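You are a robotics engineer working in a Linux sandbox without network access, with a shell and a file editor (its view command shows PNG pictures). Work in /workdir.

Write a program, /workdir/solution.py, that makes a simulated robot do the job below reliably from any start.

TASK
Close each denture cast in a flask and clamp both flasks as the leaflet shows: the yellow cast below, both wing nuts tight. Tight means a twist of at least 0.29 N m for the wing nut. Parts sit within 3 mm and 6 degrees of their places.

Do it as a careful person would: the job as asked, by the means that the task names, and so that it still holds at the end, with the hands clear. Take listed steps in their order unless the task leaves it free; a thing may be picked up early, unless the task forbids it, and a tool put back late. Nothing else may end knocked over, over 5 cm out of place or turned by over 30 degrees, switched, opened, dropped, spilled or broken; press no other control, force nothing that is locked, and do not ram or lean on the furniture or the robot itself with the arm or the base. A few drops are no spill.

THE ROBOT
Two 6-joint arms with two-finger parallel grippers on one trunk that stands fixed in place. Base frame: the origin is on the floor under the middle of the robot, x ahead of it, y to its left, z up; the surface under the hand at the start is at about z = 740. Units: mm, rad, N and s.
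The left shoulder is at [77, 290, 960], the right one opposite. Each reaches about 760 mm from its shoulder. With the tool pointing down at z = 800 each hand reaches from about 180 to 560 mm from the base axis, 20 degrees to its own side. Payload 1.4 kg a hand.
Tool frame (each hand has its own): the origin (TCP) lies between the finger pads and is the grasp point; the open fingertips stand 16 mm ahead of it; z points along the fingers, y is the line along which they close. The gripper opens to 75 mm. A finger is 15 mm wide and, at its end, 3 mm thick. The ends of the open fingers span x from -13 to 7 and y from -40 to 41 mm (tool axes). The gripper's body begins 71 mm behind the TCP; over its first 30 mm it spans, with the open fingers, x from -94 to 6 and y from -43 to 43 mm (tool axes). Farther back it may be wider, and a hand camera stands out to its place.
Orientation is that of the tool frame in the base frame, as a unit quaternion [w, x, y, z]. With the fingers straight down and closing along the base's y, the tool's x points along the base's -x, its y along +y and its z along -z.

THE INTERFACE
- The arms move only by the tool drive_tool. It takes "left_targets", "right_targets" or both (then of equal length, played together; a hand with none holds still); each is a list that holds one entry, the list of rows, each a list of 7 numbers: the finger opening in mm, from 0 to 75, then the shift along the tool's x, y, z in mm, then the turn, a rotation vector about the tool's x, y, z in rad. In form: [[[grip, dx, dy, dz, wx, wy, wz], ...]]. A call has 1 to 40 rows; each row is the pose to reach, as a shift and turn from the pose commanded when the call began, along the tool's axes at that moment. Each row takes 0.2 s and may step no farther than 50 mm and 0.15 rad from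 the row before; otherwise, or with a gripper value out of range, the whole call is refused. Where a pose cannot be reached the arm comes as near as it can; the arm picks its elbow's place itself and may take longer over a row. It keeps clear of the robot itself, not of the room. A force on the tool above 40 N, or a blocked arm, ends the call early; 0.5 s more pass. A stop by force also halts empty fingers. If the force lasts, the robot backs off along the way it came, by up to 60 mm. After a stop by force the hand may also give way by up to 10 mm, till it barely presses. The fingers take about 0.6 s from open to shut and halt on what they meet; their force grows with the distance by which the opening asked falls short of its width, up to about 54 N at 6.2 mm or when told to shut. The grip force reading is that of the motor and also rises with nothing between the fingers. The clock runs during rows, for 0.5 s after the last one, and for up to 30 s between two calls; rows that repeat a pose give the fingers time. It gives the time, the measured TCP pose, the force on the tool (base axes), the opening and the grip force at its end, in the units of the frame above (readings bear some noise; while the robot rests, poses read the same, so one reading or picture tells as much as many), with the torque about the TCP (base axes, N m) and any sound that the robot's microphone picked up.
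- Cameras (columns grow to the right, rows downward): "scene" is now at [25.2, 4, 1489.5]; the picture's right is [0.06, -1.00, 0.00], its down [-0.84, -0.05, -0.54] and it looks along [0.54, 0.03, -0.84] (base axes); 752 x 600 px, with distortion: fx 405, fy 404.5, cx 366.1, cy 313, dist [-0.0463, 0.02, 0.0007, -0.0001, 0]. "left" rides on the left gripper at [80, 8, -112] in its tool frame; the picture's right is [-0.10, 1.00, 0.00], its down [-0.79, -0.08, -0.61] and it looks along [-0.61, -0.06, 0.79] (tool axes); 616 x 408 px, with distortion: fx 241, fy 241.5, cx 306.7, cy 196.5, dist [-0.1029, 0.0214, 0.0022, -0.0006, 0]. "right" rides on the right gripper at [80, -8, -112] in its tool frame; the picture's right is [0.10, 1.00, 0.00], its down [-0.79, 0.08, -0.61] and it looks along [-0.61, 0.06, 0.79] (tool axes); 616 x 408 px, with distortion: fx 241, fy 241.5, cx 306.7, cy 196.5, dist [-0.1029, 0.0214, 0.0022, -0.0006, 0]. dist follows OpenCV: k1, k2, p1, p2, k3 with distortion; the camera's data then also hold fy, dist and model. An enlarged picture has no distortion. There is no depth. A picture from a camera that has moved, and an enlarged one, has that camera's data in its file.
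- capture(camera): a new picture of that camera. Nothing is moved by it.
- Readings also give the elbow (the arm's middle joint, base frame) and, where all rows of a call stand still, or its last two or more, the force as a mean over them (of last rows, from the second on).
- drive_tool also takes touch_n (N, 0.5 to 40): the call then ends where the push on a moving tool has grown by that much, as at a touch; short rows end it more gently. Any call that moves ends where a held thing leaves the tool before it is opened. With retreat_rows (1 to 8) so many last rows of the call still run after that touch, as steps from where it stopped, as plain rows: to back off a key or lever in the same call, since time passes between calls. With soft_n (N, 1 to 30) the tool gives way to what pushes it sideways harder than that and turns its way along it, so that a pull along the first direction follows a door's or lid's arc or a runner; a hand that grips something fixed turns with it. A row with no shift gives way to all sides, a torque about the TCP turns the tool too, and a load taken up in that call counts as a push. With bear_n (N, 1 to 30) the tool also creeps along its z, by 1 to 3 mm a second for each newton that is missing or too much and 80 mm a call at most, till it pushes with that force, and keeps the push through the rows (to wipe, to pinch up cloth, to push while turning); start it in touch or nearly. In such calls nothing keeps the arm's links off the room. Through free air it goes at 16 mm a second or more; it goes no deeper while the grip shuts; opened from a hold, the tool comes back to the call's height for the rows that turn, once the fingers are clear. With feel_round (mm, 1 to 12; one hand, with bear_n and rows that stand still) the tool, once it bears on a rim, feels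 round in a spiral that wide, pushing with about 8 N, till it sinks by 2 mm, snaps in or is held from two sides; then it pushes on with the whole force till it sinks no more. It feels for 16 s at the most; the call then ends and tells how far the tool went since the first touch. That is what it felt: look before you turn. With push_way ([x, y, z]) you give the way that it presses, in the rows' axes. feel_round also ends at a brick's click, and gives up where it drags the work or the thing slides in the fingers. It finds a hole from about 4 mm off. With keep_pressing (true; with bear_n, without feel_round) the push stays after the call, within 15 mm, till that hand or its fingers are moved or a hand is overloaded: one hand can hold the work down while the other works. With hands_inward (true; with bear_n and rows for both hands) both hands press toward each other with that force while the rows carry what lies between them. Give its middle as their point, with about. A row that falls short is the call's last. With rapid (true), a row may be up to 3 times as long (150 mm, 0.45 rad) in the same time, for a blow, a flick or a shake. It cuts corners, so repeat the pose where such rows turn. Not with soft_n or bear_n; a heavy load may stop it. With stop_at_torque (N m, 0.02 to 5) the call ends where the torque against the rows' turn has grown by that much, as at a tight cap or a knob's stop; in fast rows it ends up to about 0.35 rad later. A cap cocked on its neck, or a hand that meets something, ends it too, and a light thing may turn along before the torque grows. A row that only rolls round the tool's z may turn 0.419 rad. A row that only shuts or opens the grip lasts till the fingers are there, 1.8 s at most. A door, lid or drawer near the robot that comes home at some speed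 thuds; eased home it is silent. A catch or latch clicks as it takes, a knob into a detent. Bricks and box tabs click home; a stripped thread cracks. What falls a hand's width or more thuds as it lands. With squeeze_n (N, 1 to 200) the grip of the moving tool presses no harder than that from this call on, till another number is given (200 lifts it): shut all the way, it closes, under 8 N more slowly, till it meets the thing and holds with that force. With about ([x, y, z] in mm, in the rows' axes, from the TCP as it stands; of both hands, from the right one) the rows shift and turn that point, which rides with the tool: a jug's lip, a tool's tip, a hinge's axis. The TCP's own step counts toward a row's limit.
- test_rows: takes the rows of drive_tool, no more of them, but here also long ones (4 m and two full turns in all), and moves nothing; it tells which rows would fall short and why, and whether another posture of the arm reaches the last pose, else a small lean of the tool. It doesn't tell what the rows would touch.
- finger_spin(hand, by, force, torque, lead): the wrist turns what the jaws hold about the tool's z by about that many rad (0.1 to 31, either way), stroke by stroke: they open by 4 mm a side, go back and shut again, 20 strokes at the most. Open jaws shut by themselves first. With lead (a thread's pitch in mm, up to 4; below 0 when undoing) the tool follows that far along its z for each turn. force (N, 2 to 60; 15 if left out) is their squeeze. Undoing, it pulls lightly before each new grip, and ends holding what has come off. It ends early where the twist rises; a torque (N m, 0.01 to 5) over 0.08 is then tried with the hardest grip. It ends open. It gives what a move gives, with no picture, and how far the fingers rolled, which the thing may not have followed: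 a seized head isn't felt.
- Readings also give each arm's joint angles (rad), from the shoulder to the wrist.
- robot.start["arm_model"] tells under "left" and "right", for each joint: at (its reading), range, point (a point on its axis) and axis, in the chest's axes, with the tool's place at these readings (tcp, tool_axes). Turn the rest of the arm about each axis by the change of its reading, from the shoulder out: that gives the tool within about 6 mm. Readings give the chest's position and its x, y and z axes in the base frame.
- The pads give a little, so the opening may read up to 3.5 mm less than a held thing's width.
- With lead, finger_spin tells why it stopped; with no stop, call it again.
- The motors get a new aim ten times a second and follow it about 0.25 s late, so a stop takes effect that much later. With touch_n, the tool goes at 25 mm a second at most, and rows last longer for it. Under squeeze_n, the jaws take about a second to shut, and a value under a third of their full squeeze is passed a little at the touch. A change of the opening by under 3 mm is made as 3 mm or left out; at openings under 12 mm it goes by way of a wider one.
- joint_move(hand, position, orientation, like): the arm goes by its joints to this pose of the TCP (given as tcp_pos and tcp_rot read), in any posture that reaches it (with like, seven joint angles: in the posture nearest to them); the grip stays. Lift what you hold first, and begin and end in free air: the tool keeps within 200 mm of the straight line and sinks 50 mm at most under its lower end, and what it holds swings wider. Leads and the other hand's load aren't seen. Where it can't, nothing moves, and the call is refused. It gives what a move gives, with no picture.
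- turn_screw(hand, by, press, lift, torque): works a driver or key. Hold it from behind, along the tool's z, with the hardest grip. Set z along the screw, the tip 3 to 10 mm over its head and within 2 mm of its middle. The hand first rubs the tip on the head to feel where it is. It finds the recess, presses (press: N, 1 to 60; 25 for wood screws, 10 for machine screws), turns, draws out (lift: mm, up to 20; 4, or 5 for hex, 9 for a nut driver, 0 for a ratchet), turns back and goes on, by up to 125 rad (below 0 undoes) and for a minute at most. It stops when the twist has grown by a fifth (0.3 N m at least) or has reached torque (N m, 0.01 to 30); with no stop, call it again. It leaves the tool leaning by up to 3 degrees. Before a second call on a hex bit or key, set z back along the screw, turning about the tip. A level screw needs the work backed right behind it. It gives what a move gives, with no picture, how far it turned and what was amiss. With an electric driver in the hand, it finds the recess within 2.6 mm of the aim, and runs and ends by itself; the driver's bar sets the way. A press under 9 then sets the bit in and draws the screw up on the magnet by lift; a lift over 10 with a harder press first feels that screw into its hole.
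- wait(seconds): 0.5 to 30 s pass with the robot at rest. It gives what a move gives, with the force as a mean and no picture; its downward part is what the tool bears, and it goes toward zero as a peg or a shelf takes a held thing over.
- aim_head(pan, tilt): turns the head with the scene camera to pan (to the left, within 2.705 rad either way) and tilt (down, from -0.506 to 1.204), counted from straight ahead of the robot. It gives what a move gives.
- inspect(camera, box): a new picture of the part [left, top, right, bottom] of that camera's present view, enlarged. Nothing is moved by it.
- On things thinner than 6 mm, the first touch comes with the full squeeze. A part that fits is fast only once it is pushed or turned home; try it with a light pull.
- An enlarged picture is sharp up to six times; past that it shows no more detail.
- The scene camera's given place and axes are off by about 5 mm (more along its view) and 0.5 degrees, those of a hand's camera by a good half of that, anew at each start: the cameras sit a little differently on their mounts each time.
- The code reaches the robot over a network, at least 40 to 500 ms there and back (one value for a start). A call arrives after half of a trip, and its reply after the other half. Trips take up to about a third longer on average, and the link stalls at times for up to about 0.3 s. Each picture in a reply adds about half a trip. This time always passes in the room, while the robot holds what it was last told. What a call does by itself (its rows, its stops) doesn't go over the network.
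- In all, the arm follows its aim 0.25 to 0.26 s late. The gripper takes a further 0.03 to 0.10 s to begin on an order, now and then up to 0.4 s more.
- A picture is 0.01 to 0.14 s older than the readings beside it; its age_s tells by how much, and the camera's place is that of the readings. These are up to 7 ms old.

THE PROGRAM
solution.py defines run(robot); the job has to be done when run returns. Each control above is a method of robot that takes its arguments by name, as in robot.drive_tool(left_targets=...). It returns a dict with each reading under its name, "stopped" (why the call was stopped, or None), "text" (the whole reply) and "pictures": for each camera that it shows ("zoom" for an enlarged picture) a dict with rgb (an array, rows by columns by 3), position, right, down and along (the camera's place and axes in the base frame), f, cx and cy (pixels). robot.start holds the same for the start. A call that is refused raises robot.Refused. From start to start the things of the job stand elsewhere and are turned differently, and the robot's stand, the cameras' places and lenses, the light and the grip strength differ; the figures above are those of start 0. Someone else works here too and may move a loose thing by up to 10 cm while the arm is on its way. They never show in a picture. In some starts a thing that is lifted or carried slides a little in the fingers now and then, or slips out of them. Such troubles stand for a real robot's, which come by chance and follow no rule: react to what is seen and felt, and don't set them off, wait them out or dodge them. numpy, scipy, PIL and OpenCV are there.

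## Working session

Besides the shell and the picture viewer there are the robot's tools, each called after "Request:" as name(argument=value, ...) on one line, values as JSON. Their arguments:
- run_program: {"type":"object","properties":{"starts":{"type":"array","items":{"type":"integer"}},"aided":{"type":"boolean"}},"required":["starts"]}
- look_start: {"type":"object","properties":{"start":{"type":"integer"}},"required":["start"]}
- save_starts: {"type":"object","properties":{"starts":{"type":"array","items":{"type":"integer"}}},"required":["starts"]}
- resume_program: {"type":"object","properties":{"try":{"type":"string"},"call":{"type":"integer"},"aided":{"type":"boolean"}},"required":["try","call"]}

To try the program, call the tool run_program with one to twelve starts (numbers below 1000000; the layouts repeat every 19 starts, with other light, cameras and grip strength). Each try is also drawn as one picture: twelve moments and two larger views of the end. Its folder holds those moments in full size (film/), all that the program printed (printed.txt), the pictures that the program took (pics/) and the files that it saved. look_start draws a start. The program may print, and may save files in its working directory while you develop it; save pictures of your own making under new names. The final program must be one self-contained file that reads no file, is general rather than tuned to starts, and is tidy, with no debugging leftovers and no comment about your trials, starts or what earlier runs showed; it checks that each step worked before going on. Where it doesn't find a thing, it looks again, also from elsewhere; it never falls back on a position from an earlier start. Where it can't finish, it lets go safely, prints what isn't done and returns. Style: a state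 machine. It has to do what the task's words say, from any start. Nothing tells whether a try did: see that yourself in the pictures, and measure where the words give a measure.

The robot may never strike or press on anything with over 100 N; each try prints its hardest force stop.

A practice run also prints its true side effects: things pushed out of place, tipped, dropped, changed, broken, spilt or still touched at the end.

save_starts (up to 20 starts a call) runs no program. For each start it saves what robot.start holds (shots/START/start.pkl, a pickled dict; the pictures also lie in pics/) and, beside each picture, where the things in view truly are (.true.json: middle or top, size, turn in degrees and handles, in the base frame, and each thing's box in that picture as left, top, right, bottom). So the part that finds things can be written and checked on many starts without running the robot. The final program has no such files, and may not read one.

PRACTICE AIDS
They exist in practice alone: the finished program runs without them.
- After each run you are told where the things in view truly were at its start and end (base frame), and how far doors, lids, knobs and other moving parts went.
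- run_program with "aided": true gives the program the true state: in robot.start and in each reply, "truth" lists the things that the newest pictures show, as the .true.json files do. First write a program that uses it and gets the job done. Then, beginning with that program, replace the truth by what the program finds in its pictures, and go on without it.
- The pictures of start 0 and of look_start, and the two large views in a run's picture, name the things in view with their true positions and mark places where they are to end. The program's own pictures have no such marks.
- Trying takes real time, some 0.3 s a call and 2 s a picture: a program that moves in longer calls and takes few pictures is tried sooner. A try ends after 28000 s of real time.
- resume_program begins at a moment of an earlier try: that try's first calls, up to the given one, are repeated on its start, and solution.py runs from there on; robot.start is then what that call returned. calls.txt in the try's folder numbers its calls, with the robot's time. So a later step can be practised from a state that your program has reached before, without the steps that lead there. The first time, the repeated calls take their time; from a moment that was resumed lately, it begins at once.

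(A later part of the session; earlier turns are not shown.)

```bash
cd /workdir; rm -rf runs/015_start7/pics runs/015_start7/film 2>/dev/null; du -sh runs/* | tail -20; df -h . | tail -1; ls dev; wc -l dev/*.py; cat dev/build.sh
```

```text
18M	runs/013_start19
18M	runs/013_start20
18M	runs/013_start21
17M	runs/013_start22
17M	runs/013_start23
18M	runs/013_start24
17M	runs/013_start25
18M	runs/013_start26
18M	runs/013_start27
18M	runs/013_start28
18M	runs/014_start29
17M	runs/014_start30
18M	runs/014_start31
18M	runs/014_start32
18M	runs/014_start33
17M	runs/014_start34
18M	runs/014_start35
17M	runs/014_start36
18M	runs/014_start37
856M	runs/015_start7
/dev/vda        252G  3.3G   78G   5% /
K.pkl
P.json
R.pkl
act.py
arm.py
both.sh
build.sh
cache.pkl
cache.py
dbg.py
e1.py
e2.py
e3.py
e4.py
e5.py
e6.py
e7.py
e8.py
eyes.py
ffit.py
fit2.py
fitgeo.py
geo.py
job.py
kerr.py
kerr2.py
kin0.py
kin1.py
lay.py
mdl.py
mk.sh
mont.py
o1.txt
o2.txt
par.py
parts.py
plan.py
plot.py
room.py
see.py
show.py
t1.py
t10.py
t11.py
t12.py
t13.py
t14.py
t15.py
t16.py
t17.py
t18.py
t2.py
t3.py
t4.py
t5.py
t6.py
t7.py
t8.py
t9.py
vis.py
   247 dev/act.py
   268 dev/arm.py
    10 dev/cache.py
    25 dev/dbg.py
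    36 dev/e1.py
    26 dev/e2.py
    28 dev/e3.py
    32 dev/e4.py
    34 dev/e5.py
    19 dev/e6.py
    22 dev/e7.py
    11 dev/e8.py
   209 dev/eyes.py
    42 dev/ffit.py
    46 dev/fit2.py
    51 dev/fitgeo.py
   104 dev/geo.py
   124 dev/job.py
    35 dev/kerr.py
    34 dev/kerr2.py
    24 dev/kin0.py
    59 dev/kin1.py
    12 dev/lay.py
   147 dev/mdl.py
     9 dev/mont.py
    69 dev/par.py
    99 dev/parts.py
   272 dev/plan.py
    16 dev/plot.py
   138 dev/room.py
   166 dev/see.py
     7 dev/show.py
    21 dev/t1.py
     9 dev/t10.py
    16 dev/t11.py
    10 dev/t12.py
    24 dev/t13.py
    13 dev/t14.py
    19 dev/t15.py
    14 dev/t16.py
    45 dev/t17.py
    16 dev/t18.py
    12 dev/t2.py
    16 dev/t3.py
    16 dev/t4.py
     8 dev/t5.py
    29 dev/t6.py
    15 dev/t7.py
    20 dev/t8.py
     5 dev/t9.py
   299 dev/vis.py
  3028 total
#!/bin/bash
# build.sh 'config dict' | final
cd /workdir/dev
cat geo.py mdl.py parts.py vis.py arm.py room.py see.py eyes.py plan.py act.py job.py | grep -v '^from \(geo\|mdl\|parts\|vis\|arm\|room\|see\|eyes\|plan\|act\|job\) import' > /workdir/solution.py
if [ "$1" = final ]; then python3 - <<'P'
import re
s=''.join(l for l in open('/workdir/solution.py') if '#DBG' not in l)
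open('/workdir/solution.py','w').write(re.sub(r'\n{4,}','\n\n\n',s).rstrip()+'\n')
P
else echo "CONFIG = dict($1)  #DBG" >> /workdir/solution.py; fi
python3 -m py_compile /workdir/solution.py
```

```bash
cd /workdir/dev; cat geo.py mdl.py parts.py
```

```text
"""Packs two denture flasks and clamps them.  Units: mm, rad, N, s."""
import itertools
import math

import cv2
import numpy as np
from scipy import ndimage
from scipy.sparse.csgraph import dijkstra
from scipy.spatial import ConvexHull, cKDTree
from scipy.spatial.transform import Rotation

# ---------------------------------------------------------------- poses

TABLE = 740.0
UP = np.array([0.0, 0.0, 1.0])
rad = math.radians
norm = np.linalg.norm


def rot(vector):
    return cv2.Rodrigues(np.asarray(vector, float))[0]


def rotvec(R):
    skew = np.array([R[2, 1] - R[1, 2], R[0, 2] - R[2, 0], R[1, 0] - R[0, 1]]) / 2
    sine, cosine = norm(skew), (np.trace(R) - 1) / 2
    if sine < 1e-6:
        return skew if cosine > 0 else cv2.Rodrigues(np.ascontiguousarray(R))[0].ravel()
    return skew * math.atan2(sine, cosine) / sine


def rot_x(a):
    c, s = math.cos(a), math.sin(a)
    return np.array([[1, 0, 0], [0, c, -s], [0, s, c]])


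def rot_y(a):
    c, s = math.cos(a), math.sin(a)
    return np.array([[c, 0, s], [0, 1, 0], [-s, 0, c]])


def rot_z(a):
    c, s = math.cos(a), math.sin(a)
    return np.array([[c, -s, 0], [s, c, 0], [0, 0, 1]])


def pose(R=None, p=(0, 0, 0)):
    T = np.eye(4)
    if R is not None:
        T[:3, :3] = R
    T[:3, 3] = p
    return T


def shift(x=0.0, y=0.0, z=0.0):
    return pose(None, (x, y, z))


def flat(x, y, yaw, z=TABLE):
    return pose(rot_z(yaw), (x, y, z))


def inv(T):
    return pose(T[:3, :3].T, -T[:3, :3].T @ T[:3, 3])


def apply(T, points):
    return np.asarray(points, float) @ T[:3, :3].T + T[:3, 3]


def nudged(T, step):
    """T shifted by step[:3] and turned about its own origin by step[3:], along the outer axes."""
    return pose(rot(step[3:]) @ T[:3, :3], T[:3, 3] + step[:3])


def gap(T, start):
    """The step that nudges start onto T."""
    return np.concatenate([T[:3, 3] - start[:3, 3], rotvec(T[:3, :3] @ start[:3, :3].T)])


def yaw_of(T):
    return math.atan2(T[1, 0] - T[0, 1], T[0, 0] + T[1, 1])


def tilt_of(T):
    return math.acos(np.clip(T[2, 2], -1, 1))


def wrap(a, period=2 * math.pi):
    return (a + period / 2) % period - period / 2


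def unit(v):
    return v / np.maximum(norm(v, axis=-1, keepdims=True), 1e-9)


DBG = {'n': 0}  #DBG
np.set_printoptions(linewidth=200, suppress=True, precision=1, floatmode='fixed')  #DBG
def log(*a):  #DBG
    import time  #DBG
    t = DBG.setdefault('t0', time.time())  #DBG
    f = DBG.get('f') or DBG.setdefault('f', open('log.txt', 'w', buffering=1))  #DBG
    print(f"{time.time() - t:4.0f} c{DBG.get('calls', 0)}", *[round(x, 2) if isinstance(x, float) else x for x in a], file=f)  #DBG
def deg(g): return g * [1, 1, 1, 57.3, 57.3, 57.3]  #DBG
from geo import *
# ---------------------------------------------------------------- shapes

BENCH = (205, 205, 205)
BRASS = (184, 158, 95)
PLASTER = (198, 192, 187)
SLATE = (96, 107, 122)
STEEL = (155, 156, 160)
RED = (195, 84, 82)
GREEN = (80, 138, 95)
GUM = (205, 102, 116)
TOOTH = (232, 222, 208)
YELLOW = (205, 180, 112)
BLUE = (122, 150, 180)
BLACK = (55, 53, 56)


class Shape:
    """Flat faces with colours, and the edges between them."""

    def __init__(self):
        self.faces, self.colours, self.edges, self.sides, self.creased = [], [], [], [], []

    def loft(self, loops, colours, smooth=(), mute=(), faceted=False):
        """Skins anticlockwise loops that follow a profile outward, up and inward again.

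        Smooth loops show only as outlines, mute ones never; faceted shows the seams as well.
        """
        first, n = len(self.faces), len(loops[0])
        bands = len(loops) - 1
        closed = np.allclose(loops[0], loops[-1])
        for k in range(bands):
            low, high = loops[k], loops[k + 1]
            for i in range(n):
                j = (i + 1) % n
                self.faces.append([low[i], low[j], high[j], high[i]])
                self.colours.append(colours[k] if isinstance(colours, list) else colours)
                self._edge(low[j], high[j], first + k * n + i, first + k * n + j, faceted)
                if (k or closed) and k not in mute:
                    self._edge(low[i], low[j], first + (k - 1) % bands * n + i, first + k * n + i,
                               k not in smooth)
        return self

    def _edge(self, a, b, face, other, creased):
        self.edges.append([a, b])
        self.sides.append([face, other])
        self.creased.append(creased)

    def finish(self, spacing=3.0):
        self.faces, self.colours = np.array(self.faces, float), np.array(self.colours, float)
        self.edges, sides = np.array(self.edges, float), np.array(self.sides)
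        self.normals = unit(np.cross(self.faces[:, 2] - self.faces[:, 0], self.faces[:, 3] - self.faces[:, 1]))
        span = self.edges[:, 1] - self.edges[:, 0]
        length = norm(span, axis=1)
        bend = (self.normals[sides[:, 0]] * self.normals[sides[:, 1]]).sum(1)
        repaint = (self.colours[sides[:, 0]] != self.colours[sides[:, 1]]).any(1)
        count = np.where((length > 0.8) & ((bend < 0.999) | repaint), np.ceil(length / spacing), 0).astype(int)
        self.on_edge = np.repeat(np.arange(len(count)), count)
        self.at = np.concatenate([(np.arange(c) + 0.5) / max(c, 1) for c in count])
        self.points = self.edges[self.on_edge, 0] + self.at[:, None] * span[self.on_edge]
        self.ways = unit(span)[self.on_edge]
        self.weights = (length / np.maximum(count, 1) / spacing)[self.on_edge]
        self.between = sides[self.on_edge]
        self.crease = np.array(self.creased)[self.on_edge]
        corners = self.faces.reshape(-1, 3)
        self.low, self.high = corners.min(0), corners.max(0)
        self.middle = (self.low + self.high) / 2
        self.radius = norm(corners - self.middle, axis=1).max()
        self.hull = Hull(corners)
        self.cloud = thinned(np.vstack([spread_over(face) for face in self.faces]), 4)
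        return self


class Hull:
    """The convex hull of some points."""

    def __init__(self, points):
        points = np.array(points, float)
        hull = ConvexHull(points)
        self.corners = points[hull.vertices]
        normals = np.unique(hull.equations[:, :3].round(2), axis=0)
        self.normals = np.vstack([unit(normals[::1 + len(normals) // 40]), np.eye(3), -np.eye(3)])
        self.offsets = (self.corners @ self.normals.T).max(0)

    def distance(self, points, most=60.0):
        """A lower bound of the distance to the nearest of the points; below 0 if that lies inside."""
        near = points[((points < self.offsets[-6:-3] + most) & (points > -self.offsets[-3:] - most)).all(1)]
        return float((near @ self.normals.T - self.offsets).max(1).min(initial=most))


def spread_over(face):
    a, b, c, d = face
    u = np.linspace(0, 1, 2 + int(max(norm(b - a), norm(c - d)) / 2.5))[:, None, None]
    v = np.linspace(0, 1, 2 + int(max(norm(d - a), norm(c - b)) / 2.5))[:, None]
    return ((1 - v) * (a + u * (b - a)) + v * (d + u * (c - d))).reshape(-1, 3)


def thinned(points, cell):
    return points[np.unique(np.floor(points / cell) @ (1e6, 1e3, 1), return_index=True)[1]]


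def level(xy, z):
    return np.column_stack([xy, np.full(len(xy), float(z))])


def hub(loop):
    return np.tile(loop.mean(0), (len(loop), 1))


def circle(radius, z, x=0.0, y=0.0, n=16):
    a = np.arange(n) * 2 * math.pi / n
    return level(np.column_stack([x + radius * np.cos(a), y + radius * np.sin(a)]), z)


def mirrored(half):
    """A polygon from its right half, listed from front to back."""
    half = np.array(half, float)
    return np.vstack([half, half[::-1][half[::-1, 0] > 0] * [-1, 1]])


def outline(corners, z, grow=0.0, rounding=0.0):
    """A convex polygon grown outward, with its corners rounded, as a loop at height z."""
    corners = np.array(corners, float)
    way = unit(np.roll(corners, -1, 0) - corners)
    after = np.column_stack([way[:, 1], -way[:, 0]])
    before = np.roll(after, 1, 0)
    mitre = (before + after) / (1 + (before * after).sum(1))[:, None]
    if not rounding:
        return level(corners + grow * mitre, z)
    radius = max(rounding + grow, 0.5)
    centre = corners + (grow - radius) * mitre
    arcs = [centre + radius * way for way in (before, unit(before + after), after)]
    return level(np.stack(arcs, 1).reshape(-1, 2), z)


def rectangle(half_x, half_y):
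    return [(half_x, -half_y), (half_x, half_y), (-half_x, half_y), (-half_x, -half_y)]


def solid(shape, loops, colour, **options):
    return shape.loft([hub(loops[0])] + loops + [hub(loops[-1])], colour, **options)


def tube(shape, loops, colour, **options):
    return shape.loft(loops + loops[:1], colour, **options)


from mdl import *
# Each part stands on z = 0.  The flask's flat back faces +y, and the posts stand on the x axis.

FLASK = mirrored([(15.9, -43.7), (35.8, -30.8), (47.7, 0.1), (47.7, 26.5), (38.1, 40.8)])
CAST = mirrored([(0, -31.8), (20.3, -24.2), (32.9, 11.3), (25.3, 26.1)])
POSTS = (-68.0, 68.0)
POST_TOP = 196.0


def flask(z, grow=0.0):
    return outline(FLASK, z, grow, 8.7)


def clamp_shape():
    shape = solid(Shape(), [outline(rectangle(85.8, 55.5), z, 0, 11.2) for z in (0, 13.4)], SLATE)
    shape.loft([flask(13.4, 6.2), flask(17.4, 6.2), flask(17.4, 3.6), flask(14.1, 0.9), flask(13.4, 0.9)], SLATE)
    for x in POSTS:
        solid(shape, [circle(4.85, 13.4, x), circle(4.85, 192.3, x), circle(4.1, 192.3, x), circle(4.1, 195.6, x)],
              STEEL, mute=(3,))
    return shape.finish()


def bottom_shape():
    loops = [flask(0), flask(21.8), flask(21.8, -4.1), flask(26.7, -5.8), flask(26.7, -7.1), flask(13, -7.1)]
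    return solid(Shape(), loops, [BRASS] * 6 + [PLASTER]).finish()


def ring_shape():
    return tube(Shape(), [flask(0), flask(31.8), flask(31.8, -3.75), flask(0, -3.75)], BRASS).finish()


def lid_shape():
    window = np.clip(flask(0)[:, :2], (-29, -16), (29, 16))
    shape = tube(Shape(), [flask(0, -4.6), flask(5.2, -3.9), flask(5.2), flask(10.5), level(window, 10.5),
                           level(window, 5.2)], BRASS)
    return solid(shape, [outline(rectangle(7, 16), z) for z in (5.2, 10.5)], BRASS).finish()


def bar_shape(width, height, rounding, colour):
    shape = solid(Shape(), [outline(rectangle(83, width / 2), z, 0, rounding) for z in (0, height)], colour)
    for x in POSTS:
        shape.loft([circle(r, height + 0.05, x) for r in (6.7, 5.7, 0)], [colour, tuple(0.35 * np.array(colour))])
    return shape.finish()


def spring_shape():
    loops = [circle(r, z) for r, z in ((8.6, 0), (10.1, 2), (10.1, 28), (8.6, 30), (8.1, 30), (6.6, 28), (6.6, 0))]
    colours = [GREEN] * 4 + [(48, 88, 58), (36, 70, 44), GREEN]
    return tube(Shape(), loops, colours, smooth=(0, 1, 2, 3, 4, 6)).finish(1.5)


def nut_shape():
    shape = tube(Shape(), [circle(9.9, 0), circle(9.9, 12.2), circle(5.25, 12.2), circle(5.25, 0)],
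                 [STEEL, STEEL, (90, 90, 90), STEEL])
    x, z = np.array([(9.5, 0.5), (17.2, 5.9), (23.7, 17), (22, 22.8), (15.4, 22.2), (8.7, 11.6)]).T
    for sign in (1, -1):
        solid(shape, [np.column_stack([sign * x, np.full(6, sign * y), z]) for y in (1.8, -1.8)], STEEL, smooth=(1, 2))
    return shape.finish(1.5)


def arch(t):
    """A point of the row of teeth, with the ways along and across it."""
    along = unit(np.array([25.2 * math.cos(t), 47 * math.sin(t), 0]))
    return np.array([25.2 * math.sin(t), 23.5 - 47 * math.cos(t), 0]), along, np.cross(UP, along)


def cast_shape(colour):
    shape = solid(Shape(), [outline(CAST, 0), outline(CAST, 10.2)], colour)
    section = circle(1, 0, n=10)
    gum = [point + np.outer(6.6 * section[:, 0], across) + np.outer(14.8 + 6.1 * section[:, 1], UP)
           for point, _, across in map(arch, np.linspace(-math.pi / 2, math.pi / 2, 15))]
    solid(shape, gum, GUM, smooth=range(2, 15))
    palate = np.array([arch(t)[0][:2] for t in np.linspace(-1.39, 1.39, 7)])
    solid(shape, [level(palate, 9.2), level(palate, 19.4)], GUM)
    teeth = [(0.15, 4.5, 2.3), (0.43, 4.5, 2.3), (0.63, 3.5, 4), (0.84, 3.5, 4), (1.03, 3.5, 4), (1.23, 4.5, 5.1),
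             (1.43, 4.5, 5.1)]
    for t, length, width in teeth:
        for point, along, across in (arch(t), arch(-t)):
            frame = pose(np.column_stack([length * along, width * across, 3.55 * UP]), point + 22.6 * UP)
            crown = [apply(frame, circle(r, z, n=8)) for r, z in ((0.85, -0.7), (1.04, 0), (0.9, 0.6), (0.5, 1))]
            solid(shape, crown, TOOTH, smooth=range(9))
    return shape.finish()


def finger_shape(sign):
    """A finger in the tool's frame, its pad on y = 0."""
    sections = [(-62, -90, 4, 24, 16), (-48, -66, 4, 24, 14), (-38, -46.3, 4.1, 18.8, 10.6), (-14.1, -28.8, 7.6, 6.3, 5),
                (13.3, -9.9, 7, 1.7, 2.6), (16, -5, 4.7, 1.8, 1.8)]
    loops = [level(np.array([(back, 0), (front, 0), (front, sign * thick), (back, sign * thin)][::sign]), z)
             for z, back, front, thick, thin in sections]
    return solid(Shape(), loops, BLACK, smooth=range(9)).finish(1.5)


SHAPES = {'clamp': clamp_shape(), 'bottom': bottom_shape(), 'ring': ring_shape(), 'lid': lid_shape(),
          'yellow cast': cast_shape(YELLOW), 'blue cast': cast_shape(BLUE), 'plate': bar_shape(48, 9.7, 10, STEEL),
          'yoke': bar_shape(25.8, 11.6, 8.5, RED), 'spring': spring_shape(), 'nut': nut_shape()}
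FINGERS = {sign: finger_shape(sign) for sign in (1, -1)}
```

```bash
cd /workdir/dev; cat arm.py room.py
```

```text
from vis import *
# ---------------------------------------------------------------- arms

DOWN = np.diag([-1.0, 1.0, -1.0])
WRIST_TO_TCP = np.array([44.0, 0.0, 166.3])
LOWEST = np.array([-2.3, -1.3, 0.45, -1.535, -1.535, -2.058])
HIGHEST = np.array([2.3, 2.05, 3.05, 1.535, 1.535, 2.058])
STIFFNESS = np.array([80.0, 80.0, 80.0, 10.0, 10.0, 10.0])
FRICTION = np.array([7.5, 27.0, 19.0, 19.0, 20.0, 16.0]) / 1000
PRELOAD = np.array([5.0, 0.0, 0.0, 8.0, 8.0, 7.0]) / 1000
SCATTER = np.array([1.8, 3.5, 3.0, 3.0, 2.0, 2.0]) / 1000
WEIGHT = {'bottom': 0.0, 'ring': 0.0, 'lid': 0.0, 'yellow cast': 0.0, 'blue cast': 0.0, 'plate': 0.0, 'yoke': 0.0}
# Spreads of an arm's errors: its joints' zeros, its base, its tool, and what changes with posture.
ARM_ERRORS = np.array([0.022] * 6 + [4.5] * 3 + [0.012] * 3 + [1.0] * 3 + [0.004] * 3 + [1.3, 1.3, 0.8] + [0.003] * 3)


def links(side, q):
    """Where shoulder, elbow, forearm's end and wrist are, and the tool's pose."""
    swing, pitch = rot_z(q[0]), rot_y(q[1] + q[2] + q[3] - math.pi)
    shoulder = np.array([60.0, 300.0 * side, 960.0]) + 20 * swing[:, 0]
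    elbow = shoulder + swing @ rot_y(q[1]) @ (0, 0, 264)
    forearm = elbow + swing @ rot_y(q[1] + q[2] - math.pi / 2) @ (245, 0, 60)
    wrist = forearm - 74 * swing @ pitch[:, 2]
    R = swing @ pitch @ rot_x(q[4]) @ rot_z(q[5]) @ DOWN
    return np.array([shoulder, elbow, forearm, wrist]), pose(R, wrist + R @ WRIST_TO_TCP)


def forward(side, q):
    return links(side, q)[1]


def inverse(side, T):
    """The joint angles for a tool pose, or None if it is too far."""
    x, y, z = T[:3, 3] - T[:3, :3] @ WRIST_TO_TCP - (60, 300 * side, 960)
    swing = math.atan2(y, x)
    M = rot_z(-swing) @ T[:3, :3] @ DOWN
    pitch = math.atan2(M[0, 2], M[2, 2])
    r, z = math.hypot(x, y) - 20 + 74 * math.sin(pitch), z + 74 * math.cos(pitch)
    upper, lower = 264, math.hypot(245, 60)
    cosine = (r * r + z * z - upper ** 2 - lower ** 2) / (2 * upper * lower)
    if abs(cosine) > 1:
        return None
    bend = math.acos(cosine)
    lean = math.atan2(r, z) - math.atan2(lower * math.sin(bend), upper + lower * cosine)
    elbow = bend + math.atan2(60, 245)
    return np.array([swing, lean, elbow, wrap(pitch + math.pi - lean - elbow), math.asin(np.clip(-M[1, 2], -1, 1)),
                     math.atan2(M[1, 0], M[1, 1])])


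def jacobian(side, q):
    T = forward(side, q)
    return np.column_stack([gap(forward(side, q + step), T) for step in 1e-5 * np.eye(6)]) / 1e-5


def leeway(q):
    """How far the joints are from their limits, with room left to overcome friction."""
    return -9.0 if q is None else float((np.minimum(q - LOWEST, HIGHEST - q) - FRICTION).min())


class Arm:
    """An arm's readings, what is known of its errors and friction, and what it holds."""

    def __init__(self, name, start):
        self.name, self.side = name, 1 if name == 'left' else -1
        self.errors, self.doubt = np.zeros(len(ARM_ERRORS)), np.diag(ARM_ERRORS ** 2)
        self.q = None
        self.read(start)
        self.aim, self.grip = self.q.copy(), 75.0
        self.mount = inv(forward(self.side, self.q)) @ stated_pose(start['pictures'][name])
        self.friction, self.sag = FRICTION.copy(), np.zeros(6)
        self.held, self.hold = None, None

    def read(self, reply):
        angles = reply[self.name + '_joint angles']
        q = np.array([-self.side * angles[0], angles[1], angles[3], angles[4],
                      self.side * (angles[5] - math.pi / 2), self.side * angles[6]])
        J = jacobian(self.side, q)[:3]
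        miss = reply[self.name + '_tcp_pos'] - forward(self.side, q)[:3, 3]
        q += J.T @ np.linalg.solve(J @ J.T + 2e4 * np.eye(3), miss)
        if self.q is not None:
            travel = norm(q - self.q)
            keep = np.ones(len(ARM_ERRORS))
            keep[18:] = math.exp(-travel / 1.5 - 0.05 * min(travel / 0.01, 1))
            self.errors *= keep
            self.doubt = self.doubt * np.outer(keep, keep) + np.diag((1 - keep ** 2) * ARM_ERRORS ** 2)
        self.q, self.opening = q, reply[self.name + '_opening']
        self.force = np.array(reply[self.name + '_ft_force'])
        self.torque = np.array(reply[self.name + '_wrist_torque'])

    def frames(self, errors):
        base = shift(60, 300 * self.side, 960)
        return nudged(base, errors[6:12]) @ inv(base), nudged(np.eye(4), errors[12:18])

    def tool(self, q=None, errors=None):
        """Where the tool truly is at these readings."""
        errors = self.errors if errors is None else errors
        base, tip = self.frames(errors)
        return nudged(base @ forward(self.side, (self.q if q is None else q) + errors[:6]) @ tip, errors[18:])

    def joints(self, T):
        """The readings at which the tool truly has this pose, or None."""
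        base, tip = self.frames(self.errors)
        q = inverse(self.side, inv(base) @ nudged(T, -self.errors[18:]) @ inv(tip))
        return None if q is None else q - self.errors[:6]

    def camera(self, q=None):
        """The hand camera's pose, its covariance, and how it depends on the arm's errors."""
        T = self.tool(q) @ self.mount
        J = np.column_stack([gap(self.tool(q, self.errors + step) @ self.mount, T) / step.sum()
                             for step in np.diag(0.01 * ARM_ERRORS)])
        return T, J @ self.doubt @ J.T, J

    def learn(self, T, covariance):
        """Takes in the camera's pose as fitted to a picture, with camera() as the prior."""
        _, before, J = self.camera()
        gain = self.doubt @ J.T @ np.linalg.inv(before)
        for _ in range(2):
            self.errors += gain @ gap(T, self.tool() @ self.mount)
        self.doubt -= gain @ (before - covariance) @ gain.T

    def motion(self, point, q=None):
        """How a point that rides with the tool shifts, and how the tool turns, with each joint."""
        q = self.q if q is None else q
        J = jacobian(self.side, q + self.errors[:6])
        J[:3] += np.cross(J[3:].T, point - self.tool(q)[:3, 3]).T
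        return J

    def strain(self, force, point, q=None):
        """How far the commands must lead the joints for the tool to exert a force."""
        return self.motion(point, q)[:3].T @ force / 1000 / STIFFNESS

    def neutral(self, q):
        """The command that holds the arm and its load at these readings."""
        if not self.held:
            return q + self.sag
        middle = apply(self.tool(q) @ self.hold, self.held.shape.middle)
        return q + self.sag + self.strain(WEIGHT.get(self.held.kind, 0) * UP, middle, q)

    def aims(self, path):
        """The commands that make the joints follow a path of readings in spite of friction."""
        steps = np.diff(np.vstack([self.q, path]), axis=0)
        return np.array([self.neutral(q) for q in path]) + self.friction * np.sign(steps) * (abs(steps) > 1e-5)

    def adapt(self, start, path):
        """Learns sag and friction from where a free move has ended."""
        before = np.vstack([start, path])[-4:][0]
        way = np.sign(path[-1] - before) * (abs(path[-1] - before) > 0.002)
        miss = np.clip(path[-1] - self.q, -0.015, 0.015)
        self.sag = np.clip(self.sag + 0.35 * miss * abs(way), -0.06, 0.06)
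        self.friction = np.clip(self.friction + 0.2 * miss * way, 0.5 * FRICTION, 1.6 * FRICTION)


class Stopped(Exception):
    """A move ended early."""


class Drive:
    """Sends joint paths to the robot as rows."""

    def __init__(self, robot):
        self.robot = robot
        self.arms = [Arm(name, robot.start) for name in ('left', 'right')]
        for arm in self.arms:
            self.anchor(arm)

    def note(self, reply):
        for arm in self.arms:
            arm.read(reply)
        return reply

    def anchor(self, arm):
        """Makes the commanded pose known, by commanding the pose that the arm has."""
        arm.aim = np.clip(arm.neutral(arm.q), LOWEST, HIGHEST)
        T = forward(arm.side, arm.aim)
        self.note(self.robot.joint_move(hand=arm.name, position=T[:3, 3].tolist(),
                                        orientation=np.roll(Rotation.from_matrix(T[:3, :3]).as_quat(), 1).tolist()))

    def send(self, aims, **options):
        """Plays the commands {arm: joint angles}, one a row, or more rows where a step is too long."""
        arms = list(aims)
        count = max(len(aims[arm]) for arm in arms)
        last, steps = np.array([arm.aim for arm in arms]), []
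        for k in range(count):
            goal = np.clip([aims[arm][min(k, len(aims[arm]) - 1)] for arm in arms], LOWEST, HIGHEST)
            gaps = np.array([gap(forward(arm.side, a), forward(arm.side, b)) for arm, a, b in zip(arms, goal, last)])
            n = 1 + int(max(norm(gaps[:, :3], axis=1).max() / 44, norm(gaps[:, 3:], axis=1).max() / 0.12))
            steps += list(np.linspace(last, goal, n + 1)[1:])
            last = goal
        while steps:
            origins = [inv(forward(arm.side, arm.aim)) for arm in arms]
            rows = []
            while steps and len(rows) < 40 and not (rows and norm(np.array(rows[-1])[:, 4:], axis=1).max() > 1.8):
                last = steps.pop(0)
                rows.append([[float(arm.grip), *gap(origin @ forward(arm.side, q), np.eye(4)).tolist()]
                             for arm, origin, q in zip(arms, origins, last)])
            targets = {arm.name + '_targets': [[row[k] for row in rows]] for k, arm in enumerate(arms)}
            reply = self.note(self.robot.drive_tool(**targets, **options))
            DBG['reply'] = reply  #DBG
            for arm, q in zip(arms, last):
                arm.aim = q
            if reply['stopped']:
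                for arm in arms:
                    self.anchor(arm)
                raise Stopped(reply['stopped'])

    def follow(self, paths, free=True):
        """Moves the arms along {arm: readings, one a row} and rests them there."""
        aims, starts = {}, {arm: arm.q for arm in paths}
        for arm, path in paths.items():
            moving = arm.aims(path)
            aims[arm] = np.vstack([moving, moving[-1], arm.neutral(path[-1]) + PRELOAD])
            still = abs(path - arm.q).max(0) < 4e-4
            aims[arm][:, still] = arm.aim[still]
        self.send(aims)
        for arm, path in paths.items():
            log(f'  f {arm.name[0]} n{len(path)}', (arm.q - path[-1]) * 1000, 'mm', gap(arm.tool(), arm.tool(path[-1]))[:3], arm.held and arm.held.kind, arm.force)  #DBG
            if free:
                arm.adapt(starts[arm], path)

    def grip(self, arms, opening, squeeze=200):
        for arm in arms:
            arm.grip = opening
        self.send({arm: [arm.aim] for arm in arms}, squeeze_n=squeeze)

    def relax(self, arms):
        self.send({arm: [arm.neutral(arm.q)] for arm in arms})


def eased(length, stride):
    """Shares of a way, one a row, that start and end gently."""
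    count = int(length / stride + 2 * min(math.sqrt(length / stride), 1.5)) + 1
    speed = np.minimum(np.minimum(np.arange(1, count + 1), np.arange(count, 0, -1)), 3.0)
    return np.cumsum(speed) / speed.sum()


def swing(arm, start, goal):
    """A path that is straight in the joints."""
    a, b = forward(arm.side, start), forward(arm.side, goal)
    step = gap(b, a)
    length = max(norm(step[:3]) / 40, norm(step[3:]) / 0.11, abs(goal - start).max() / 0.11)
    return start + np.outer(eased(length, 1), goal - start)


def straight(arm, T, stride=15.0):
    """A path that is straight for the tool, as far as the arm reaches."""
    start = arm.tool()
    step, path = gap(T, start), [arm.q]
    for share in eased(norm(step[:3]) + 200 * norm(step[3:]), stride):
        q = arm.joints(nudged(start, share * step))
        path.append(path[-1] if q is None else np.clip(q, LOWEST, HIGHEST))
    return np.array(path[1:])


def correction(J, miss, weights):
    """The step of as few joints as pays that removes a miss; J tells what each joint does to it."""
    best, least = np.zeros(6), norm(weights @ miss) ** 2 - 1
    for choice in itertools.product((False, True), repeat=6):
        chosen = np.flatnonzero(choice)
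        if len(chosen):
            A = weights @ J[:, chosen]
            step = np.linalg.solve(A.T @ A + 100 * np.eye(len(chosen)), A.T @ weights @ miss)
            cost = norm(weights @ miss - A @ step) ** 2 + norm(A * SCATTER[chosen]) ** 2
            if cost < least:
                best, least = np.zeros(6), cost
                best[chosen] = step
    return best


from arm import *
# ---------------------------------------------------------------- room to move


def block(x0, x1, y0, y1, z0, z1):
    return [(x, y, z) for x in (x0, x1) for y in (y0, y1) for z in (z0, z1)]


FINGER_CORNERS = FINGERS[1].faces.reshape(-1, 3)
FINGER_TIP = Hull(FINGER_CORNERS[FINGER_CORNERS[:, 2] > -15])
FINGER_ROOT = Hull(np.vstack([FINGER_CORNERS[FINGER_CORNERS[:, 2] < -14], block(-90, 6, 0, 24, -71, -62)]))
HOUSING = [Hull(block(-94, 6, -43, 43, -101, -64)),
           Hull(np.vstack([circle(32, z, -44, n=8) for z in (-100, -200)] + [block(-95, -73, -25, 25, -115, -100)]))]
CAMERAS = {side: [Hull(apply(pose(rot_y(-0.66), (80, 8 * side, -112)), block(-14, 14, -14, 14, -20, 6))),
                  Hull(block(-20, -10, -6, 6, -132, -118) + block(75, 85, 8 * side - 6, 8 * side + 6, -132, -118))]
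           for side in (1, -1)}
LINK_RADIUS = 48.0
PALM = solid(Shape(), [outline(rectangle(52, 48), z) - (44, 0, 0) for z in (-100, -55)], BLACK).finish()
SHOULDER_PLATE = np.mgrid[110:153:14, -415:416:10, 870:895:12].reshape(3, -1).T.astype(float)


def hand_points(arm, T, opening):
    """Corners of the hand, to stand for it as an obstacle."""
    finger = FINGERS[1].cloud[::3] + (0, opening / 2, 0)
    rest = [hull.corners for hull in HOUSING + CAMERAS[arm.side]]
    middles = [(corners[:, None] + corners).reshape(-1, 3) / 2 for corners in rest]
    return apply(T, np.vstack([finger, finger * (1, -1, 1)] + middles))


def finger_room(T, opening, cloud):
    """The distance from the fingertips to the nearest of the points."""
    local = apply(inv(T), cloud)
    local[:, 1] = abs(local[:, 1]) - opening / 2
    return FINGER_TIP.distance(local)


def hand_room(side, T, opening, cloud):
    """The distance from the hand above its fingertips to the points and to the table."""
    local = apply(inv(T), cloud)
    local = local[norm(local - (-20, 0, -100), axis=1) < 190]
    hulls = HOUSING + CAMERAS[side]
    room = min(hull.distance(local) for hull in hulls)
    corners = np.vstack([hull.corners for hull in hulls] + [block(-90, 6, -opening / 2 - 24, opening / 2 + 24, -71, -62)])
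    local[:, 1] = abs(local[:, 1]) - opening / 2
    return min(room, FINGER_ROOT.distance(local) + 3, apply(T, corners)[:, 2].min() - TABLE)


def link_room(side, q, cloud):
    """The distance from the forearm and the wrist to the points."""
    (_, elbow, forearm, wrist), _ = links(side, q)
    outward = rot_z(q[0]) @ rot_y(q[1] + q[2] + q[3] - math.pi)[:, 0]
    cloud = cloud[cloud[:, 2] > min(forearm[2], wrist[2], wrist[2] + 45 * outward[2]) - LINK_RADIUS - 40]
    room = 60.0
    for a, b in ((elbow, forearm), (forearm, wrist), (wrist, wrist + 45 * outward)):
        along = np.clip((cloud - a) @ (b - a) / ((b - a) @ (b - a)), 0, 1)
        room = min(room, norm(cloud - a - along[:, None] * (b - a), axis=1).min(initial=999) - LINK_RADIUS)
    return room


def travel_room(arm, q, cloud):
    """The distance from the arm, and from what it holds, to the points and to the table."""
    T = arm.tool(q)
    cloud = cloud[(cloud[:, 2] > TABLE + 60) | (abs(cloud - T[:3, 3]).max(1) < (220 if T[2, 3] < TABLE + 170 else 0))]
    tips = apply(T, block(-6, 6, -arm.grip / 2 - 3, arm.grip / 2 + 3, 15, 16))
    opening = max(arm.grip, arm.opening)
    room = min(finger_room(T, opening, cloud), hand_room(arm.side, T, opening, cloud),
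               link_room(arm.side, q, cloud), tips[:, 2].min() - TABLE)
    if arm.held:
        carried, hull = T @ arm.hold, arm.held.shape.hull
        room = min(room, hull.distance(apply(inv(carried), cloud)), apply(carried, hull.corners)[:, 2].min() - TABLE)
    return room


# ---------------------------------------------------------------- grasps


class Grasp:
    """A tool pose in a part's frame, with the part's width there and the opening to come and go with."""

    def __init__(self, spot, heading, pitch, width, play, cost=0.0, fit_to_place=True):
        R = rot_z(heading) @ rot_y(-pitch) @ DOWN
        lowest = (FINGER_TIP.corners * (1, 0, 1) @ R[2]).min()
        self.T = pose(R, (*(spot[:2] - 10 * R[:2, 2]), spot[2] - lowest))
        self.width, self.opening = width, min(width + 2 * play, 75.0)
        self.pitch, self.cost = pitch, cost + 2.5 * abs(pitch)
        self.fit_to_place = fit_to_place and abs(pitch) < rad(25)


def pinches(kind):
    """Where a part can be pinched: fingertip spot, closing direction, width, play, cost, fitness for placing."""
    across, along = math.pi / 2, 0.0
    if kind in ('ring', 'bottom'):
        wall, z = (3.9, 17.0) if kind == 'ring' else (7.1, 14.5)
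        for a, b in zip(FLASK, np.roll(FLASK, -1, 0)):
            length, way = norm(b - a), unit(b - a)
            inward = np.array([-way[1], way[0]])
            for offset in [] if length < 20 else [0] if length < 60 else [0, -10, 10, -20, 20]:
                spot = (a + b) / 2 + offset * way + wall / 2 * inward
                yield (*spot, z), math.atan2(inward[1], inward[0]), wall, 8, 0.4 * (length < 30) + abs(offset) / 50, True
    elif kind == 'lid':
        yield (0, 0, 2), along, 14, 7.5, 0, True
        for sign in (1, -1):
            yield (38.4 * sign, 7, 2), along, 18.7, 8, 1, False
            yield (18 * sign, 28.4, 2), across, 24.8, 8, 1, False
    elif kind in ('plate', 'yoke'):
        for x in (0, -12, 12, -25, 25, -45, 45):
            yield (x, 0, 1.5), across, 48 if kind == 'plate' else 26, 10, abs(x) / 25, abs(x) < 20
    elif kind.endswith('cast'):
        yield (0, -7.5, 11.5), across, 45.2, 7, 0, True
        yield (0, 16, 11.5), along, 63, 6, 0.3, True
    elif kind == 'spring':
        for heading in np.arange(12) * math.pi / 12:
            yield (0, 0, 11), heading, 20.6, 10, 0, True
            yield (0, 0, 18), heading, 20.6, 10, 0.5, False
    elif kind == 'nut':
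        yield (0, 0, 2), across, 20, 10, 0, True
        yield (0, 0, 13), along, 47.4, 9, 1, False
        for sign in (1, -1):
            yield (17 * sign, 0, 11), across, 4, 10, 0.7, False


def grasps_of(kind):
    found = []
    for spot, closing, width, play, cost, fit in pinches(kind):
        for heading in (closing - math.pi / 2, closing + math.pi / 2):
            for pitch in np.radians([0, -10, 10, -20, 20, -30, 30, -38, 38, 44, 50, 55]):
                grasp = Grasp(np.array(spot, float), heading, pitch, width, play, cost, fit and (kind != 'nut' or not pitch))
                cloud = SHAPES[kind].cloud
                sides = cloud[cloud[:, 2] > spot[2] - 0.5]
                if finger_room(grasp.T, grasp.opening, sides) > 1 and hand_room(1, shift(z=TABLE) @ grasp.T, grasp.opening,
                                                                                cloud + TABLE * UP) > 3:
                    found.append(grasp)
    return sorted(found, key=lambda grasp: grasp.cost)


GRASPS = {kind: grasps_of(kind) for kind in SHAPES if kind != 'clamp'}
```

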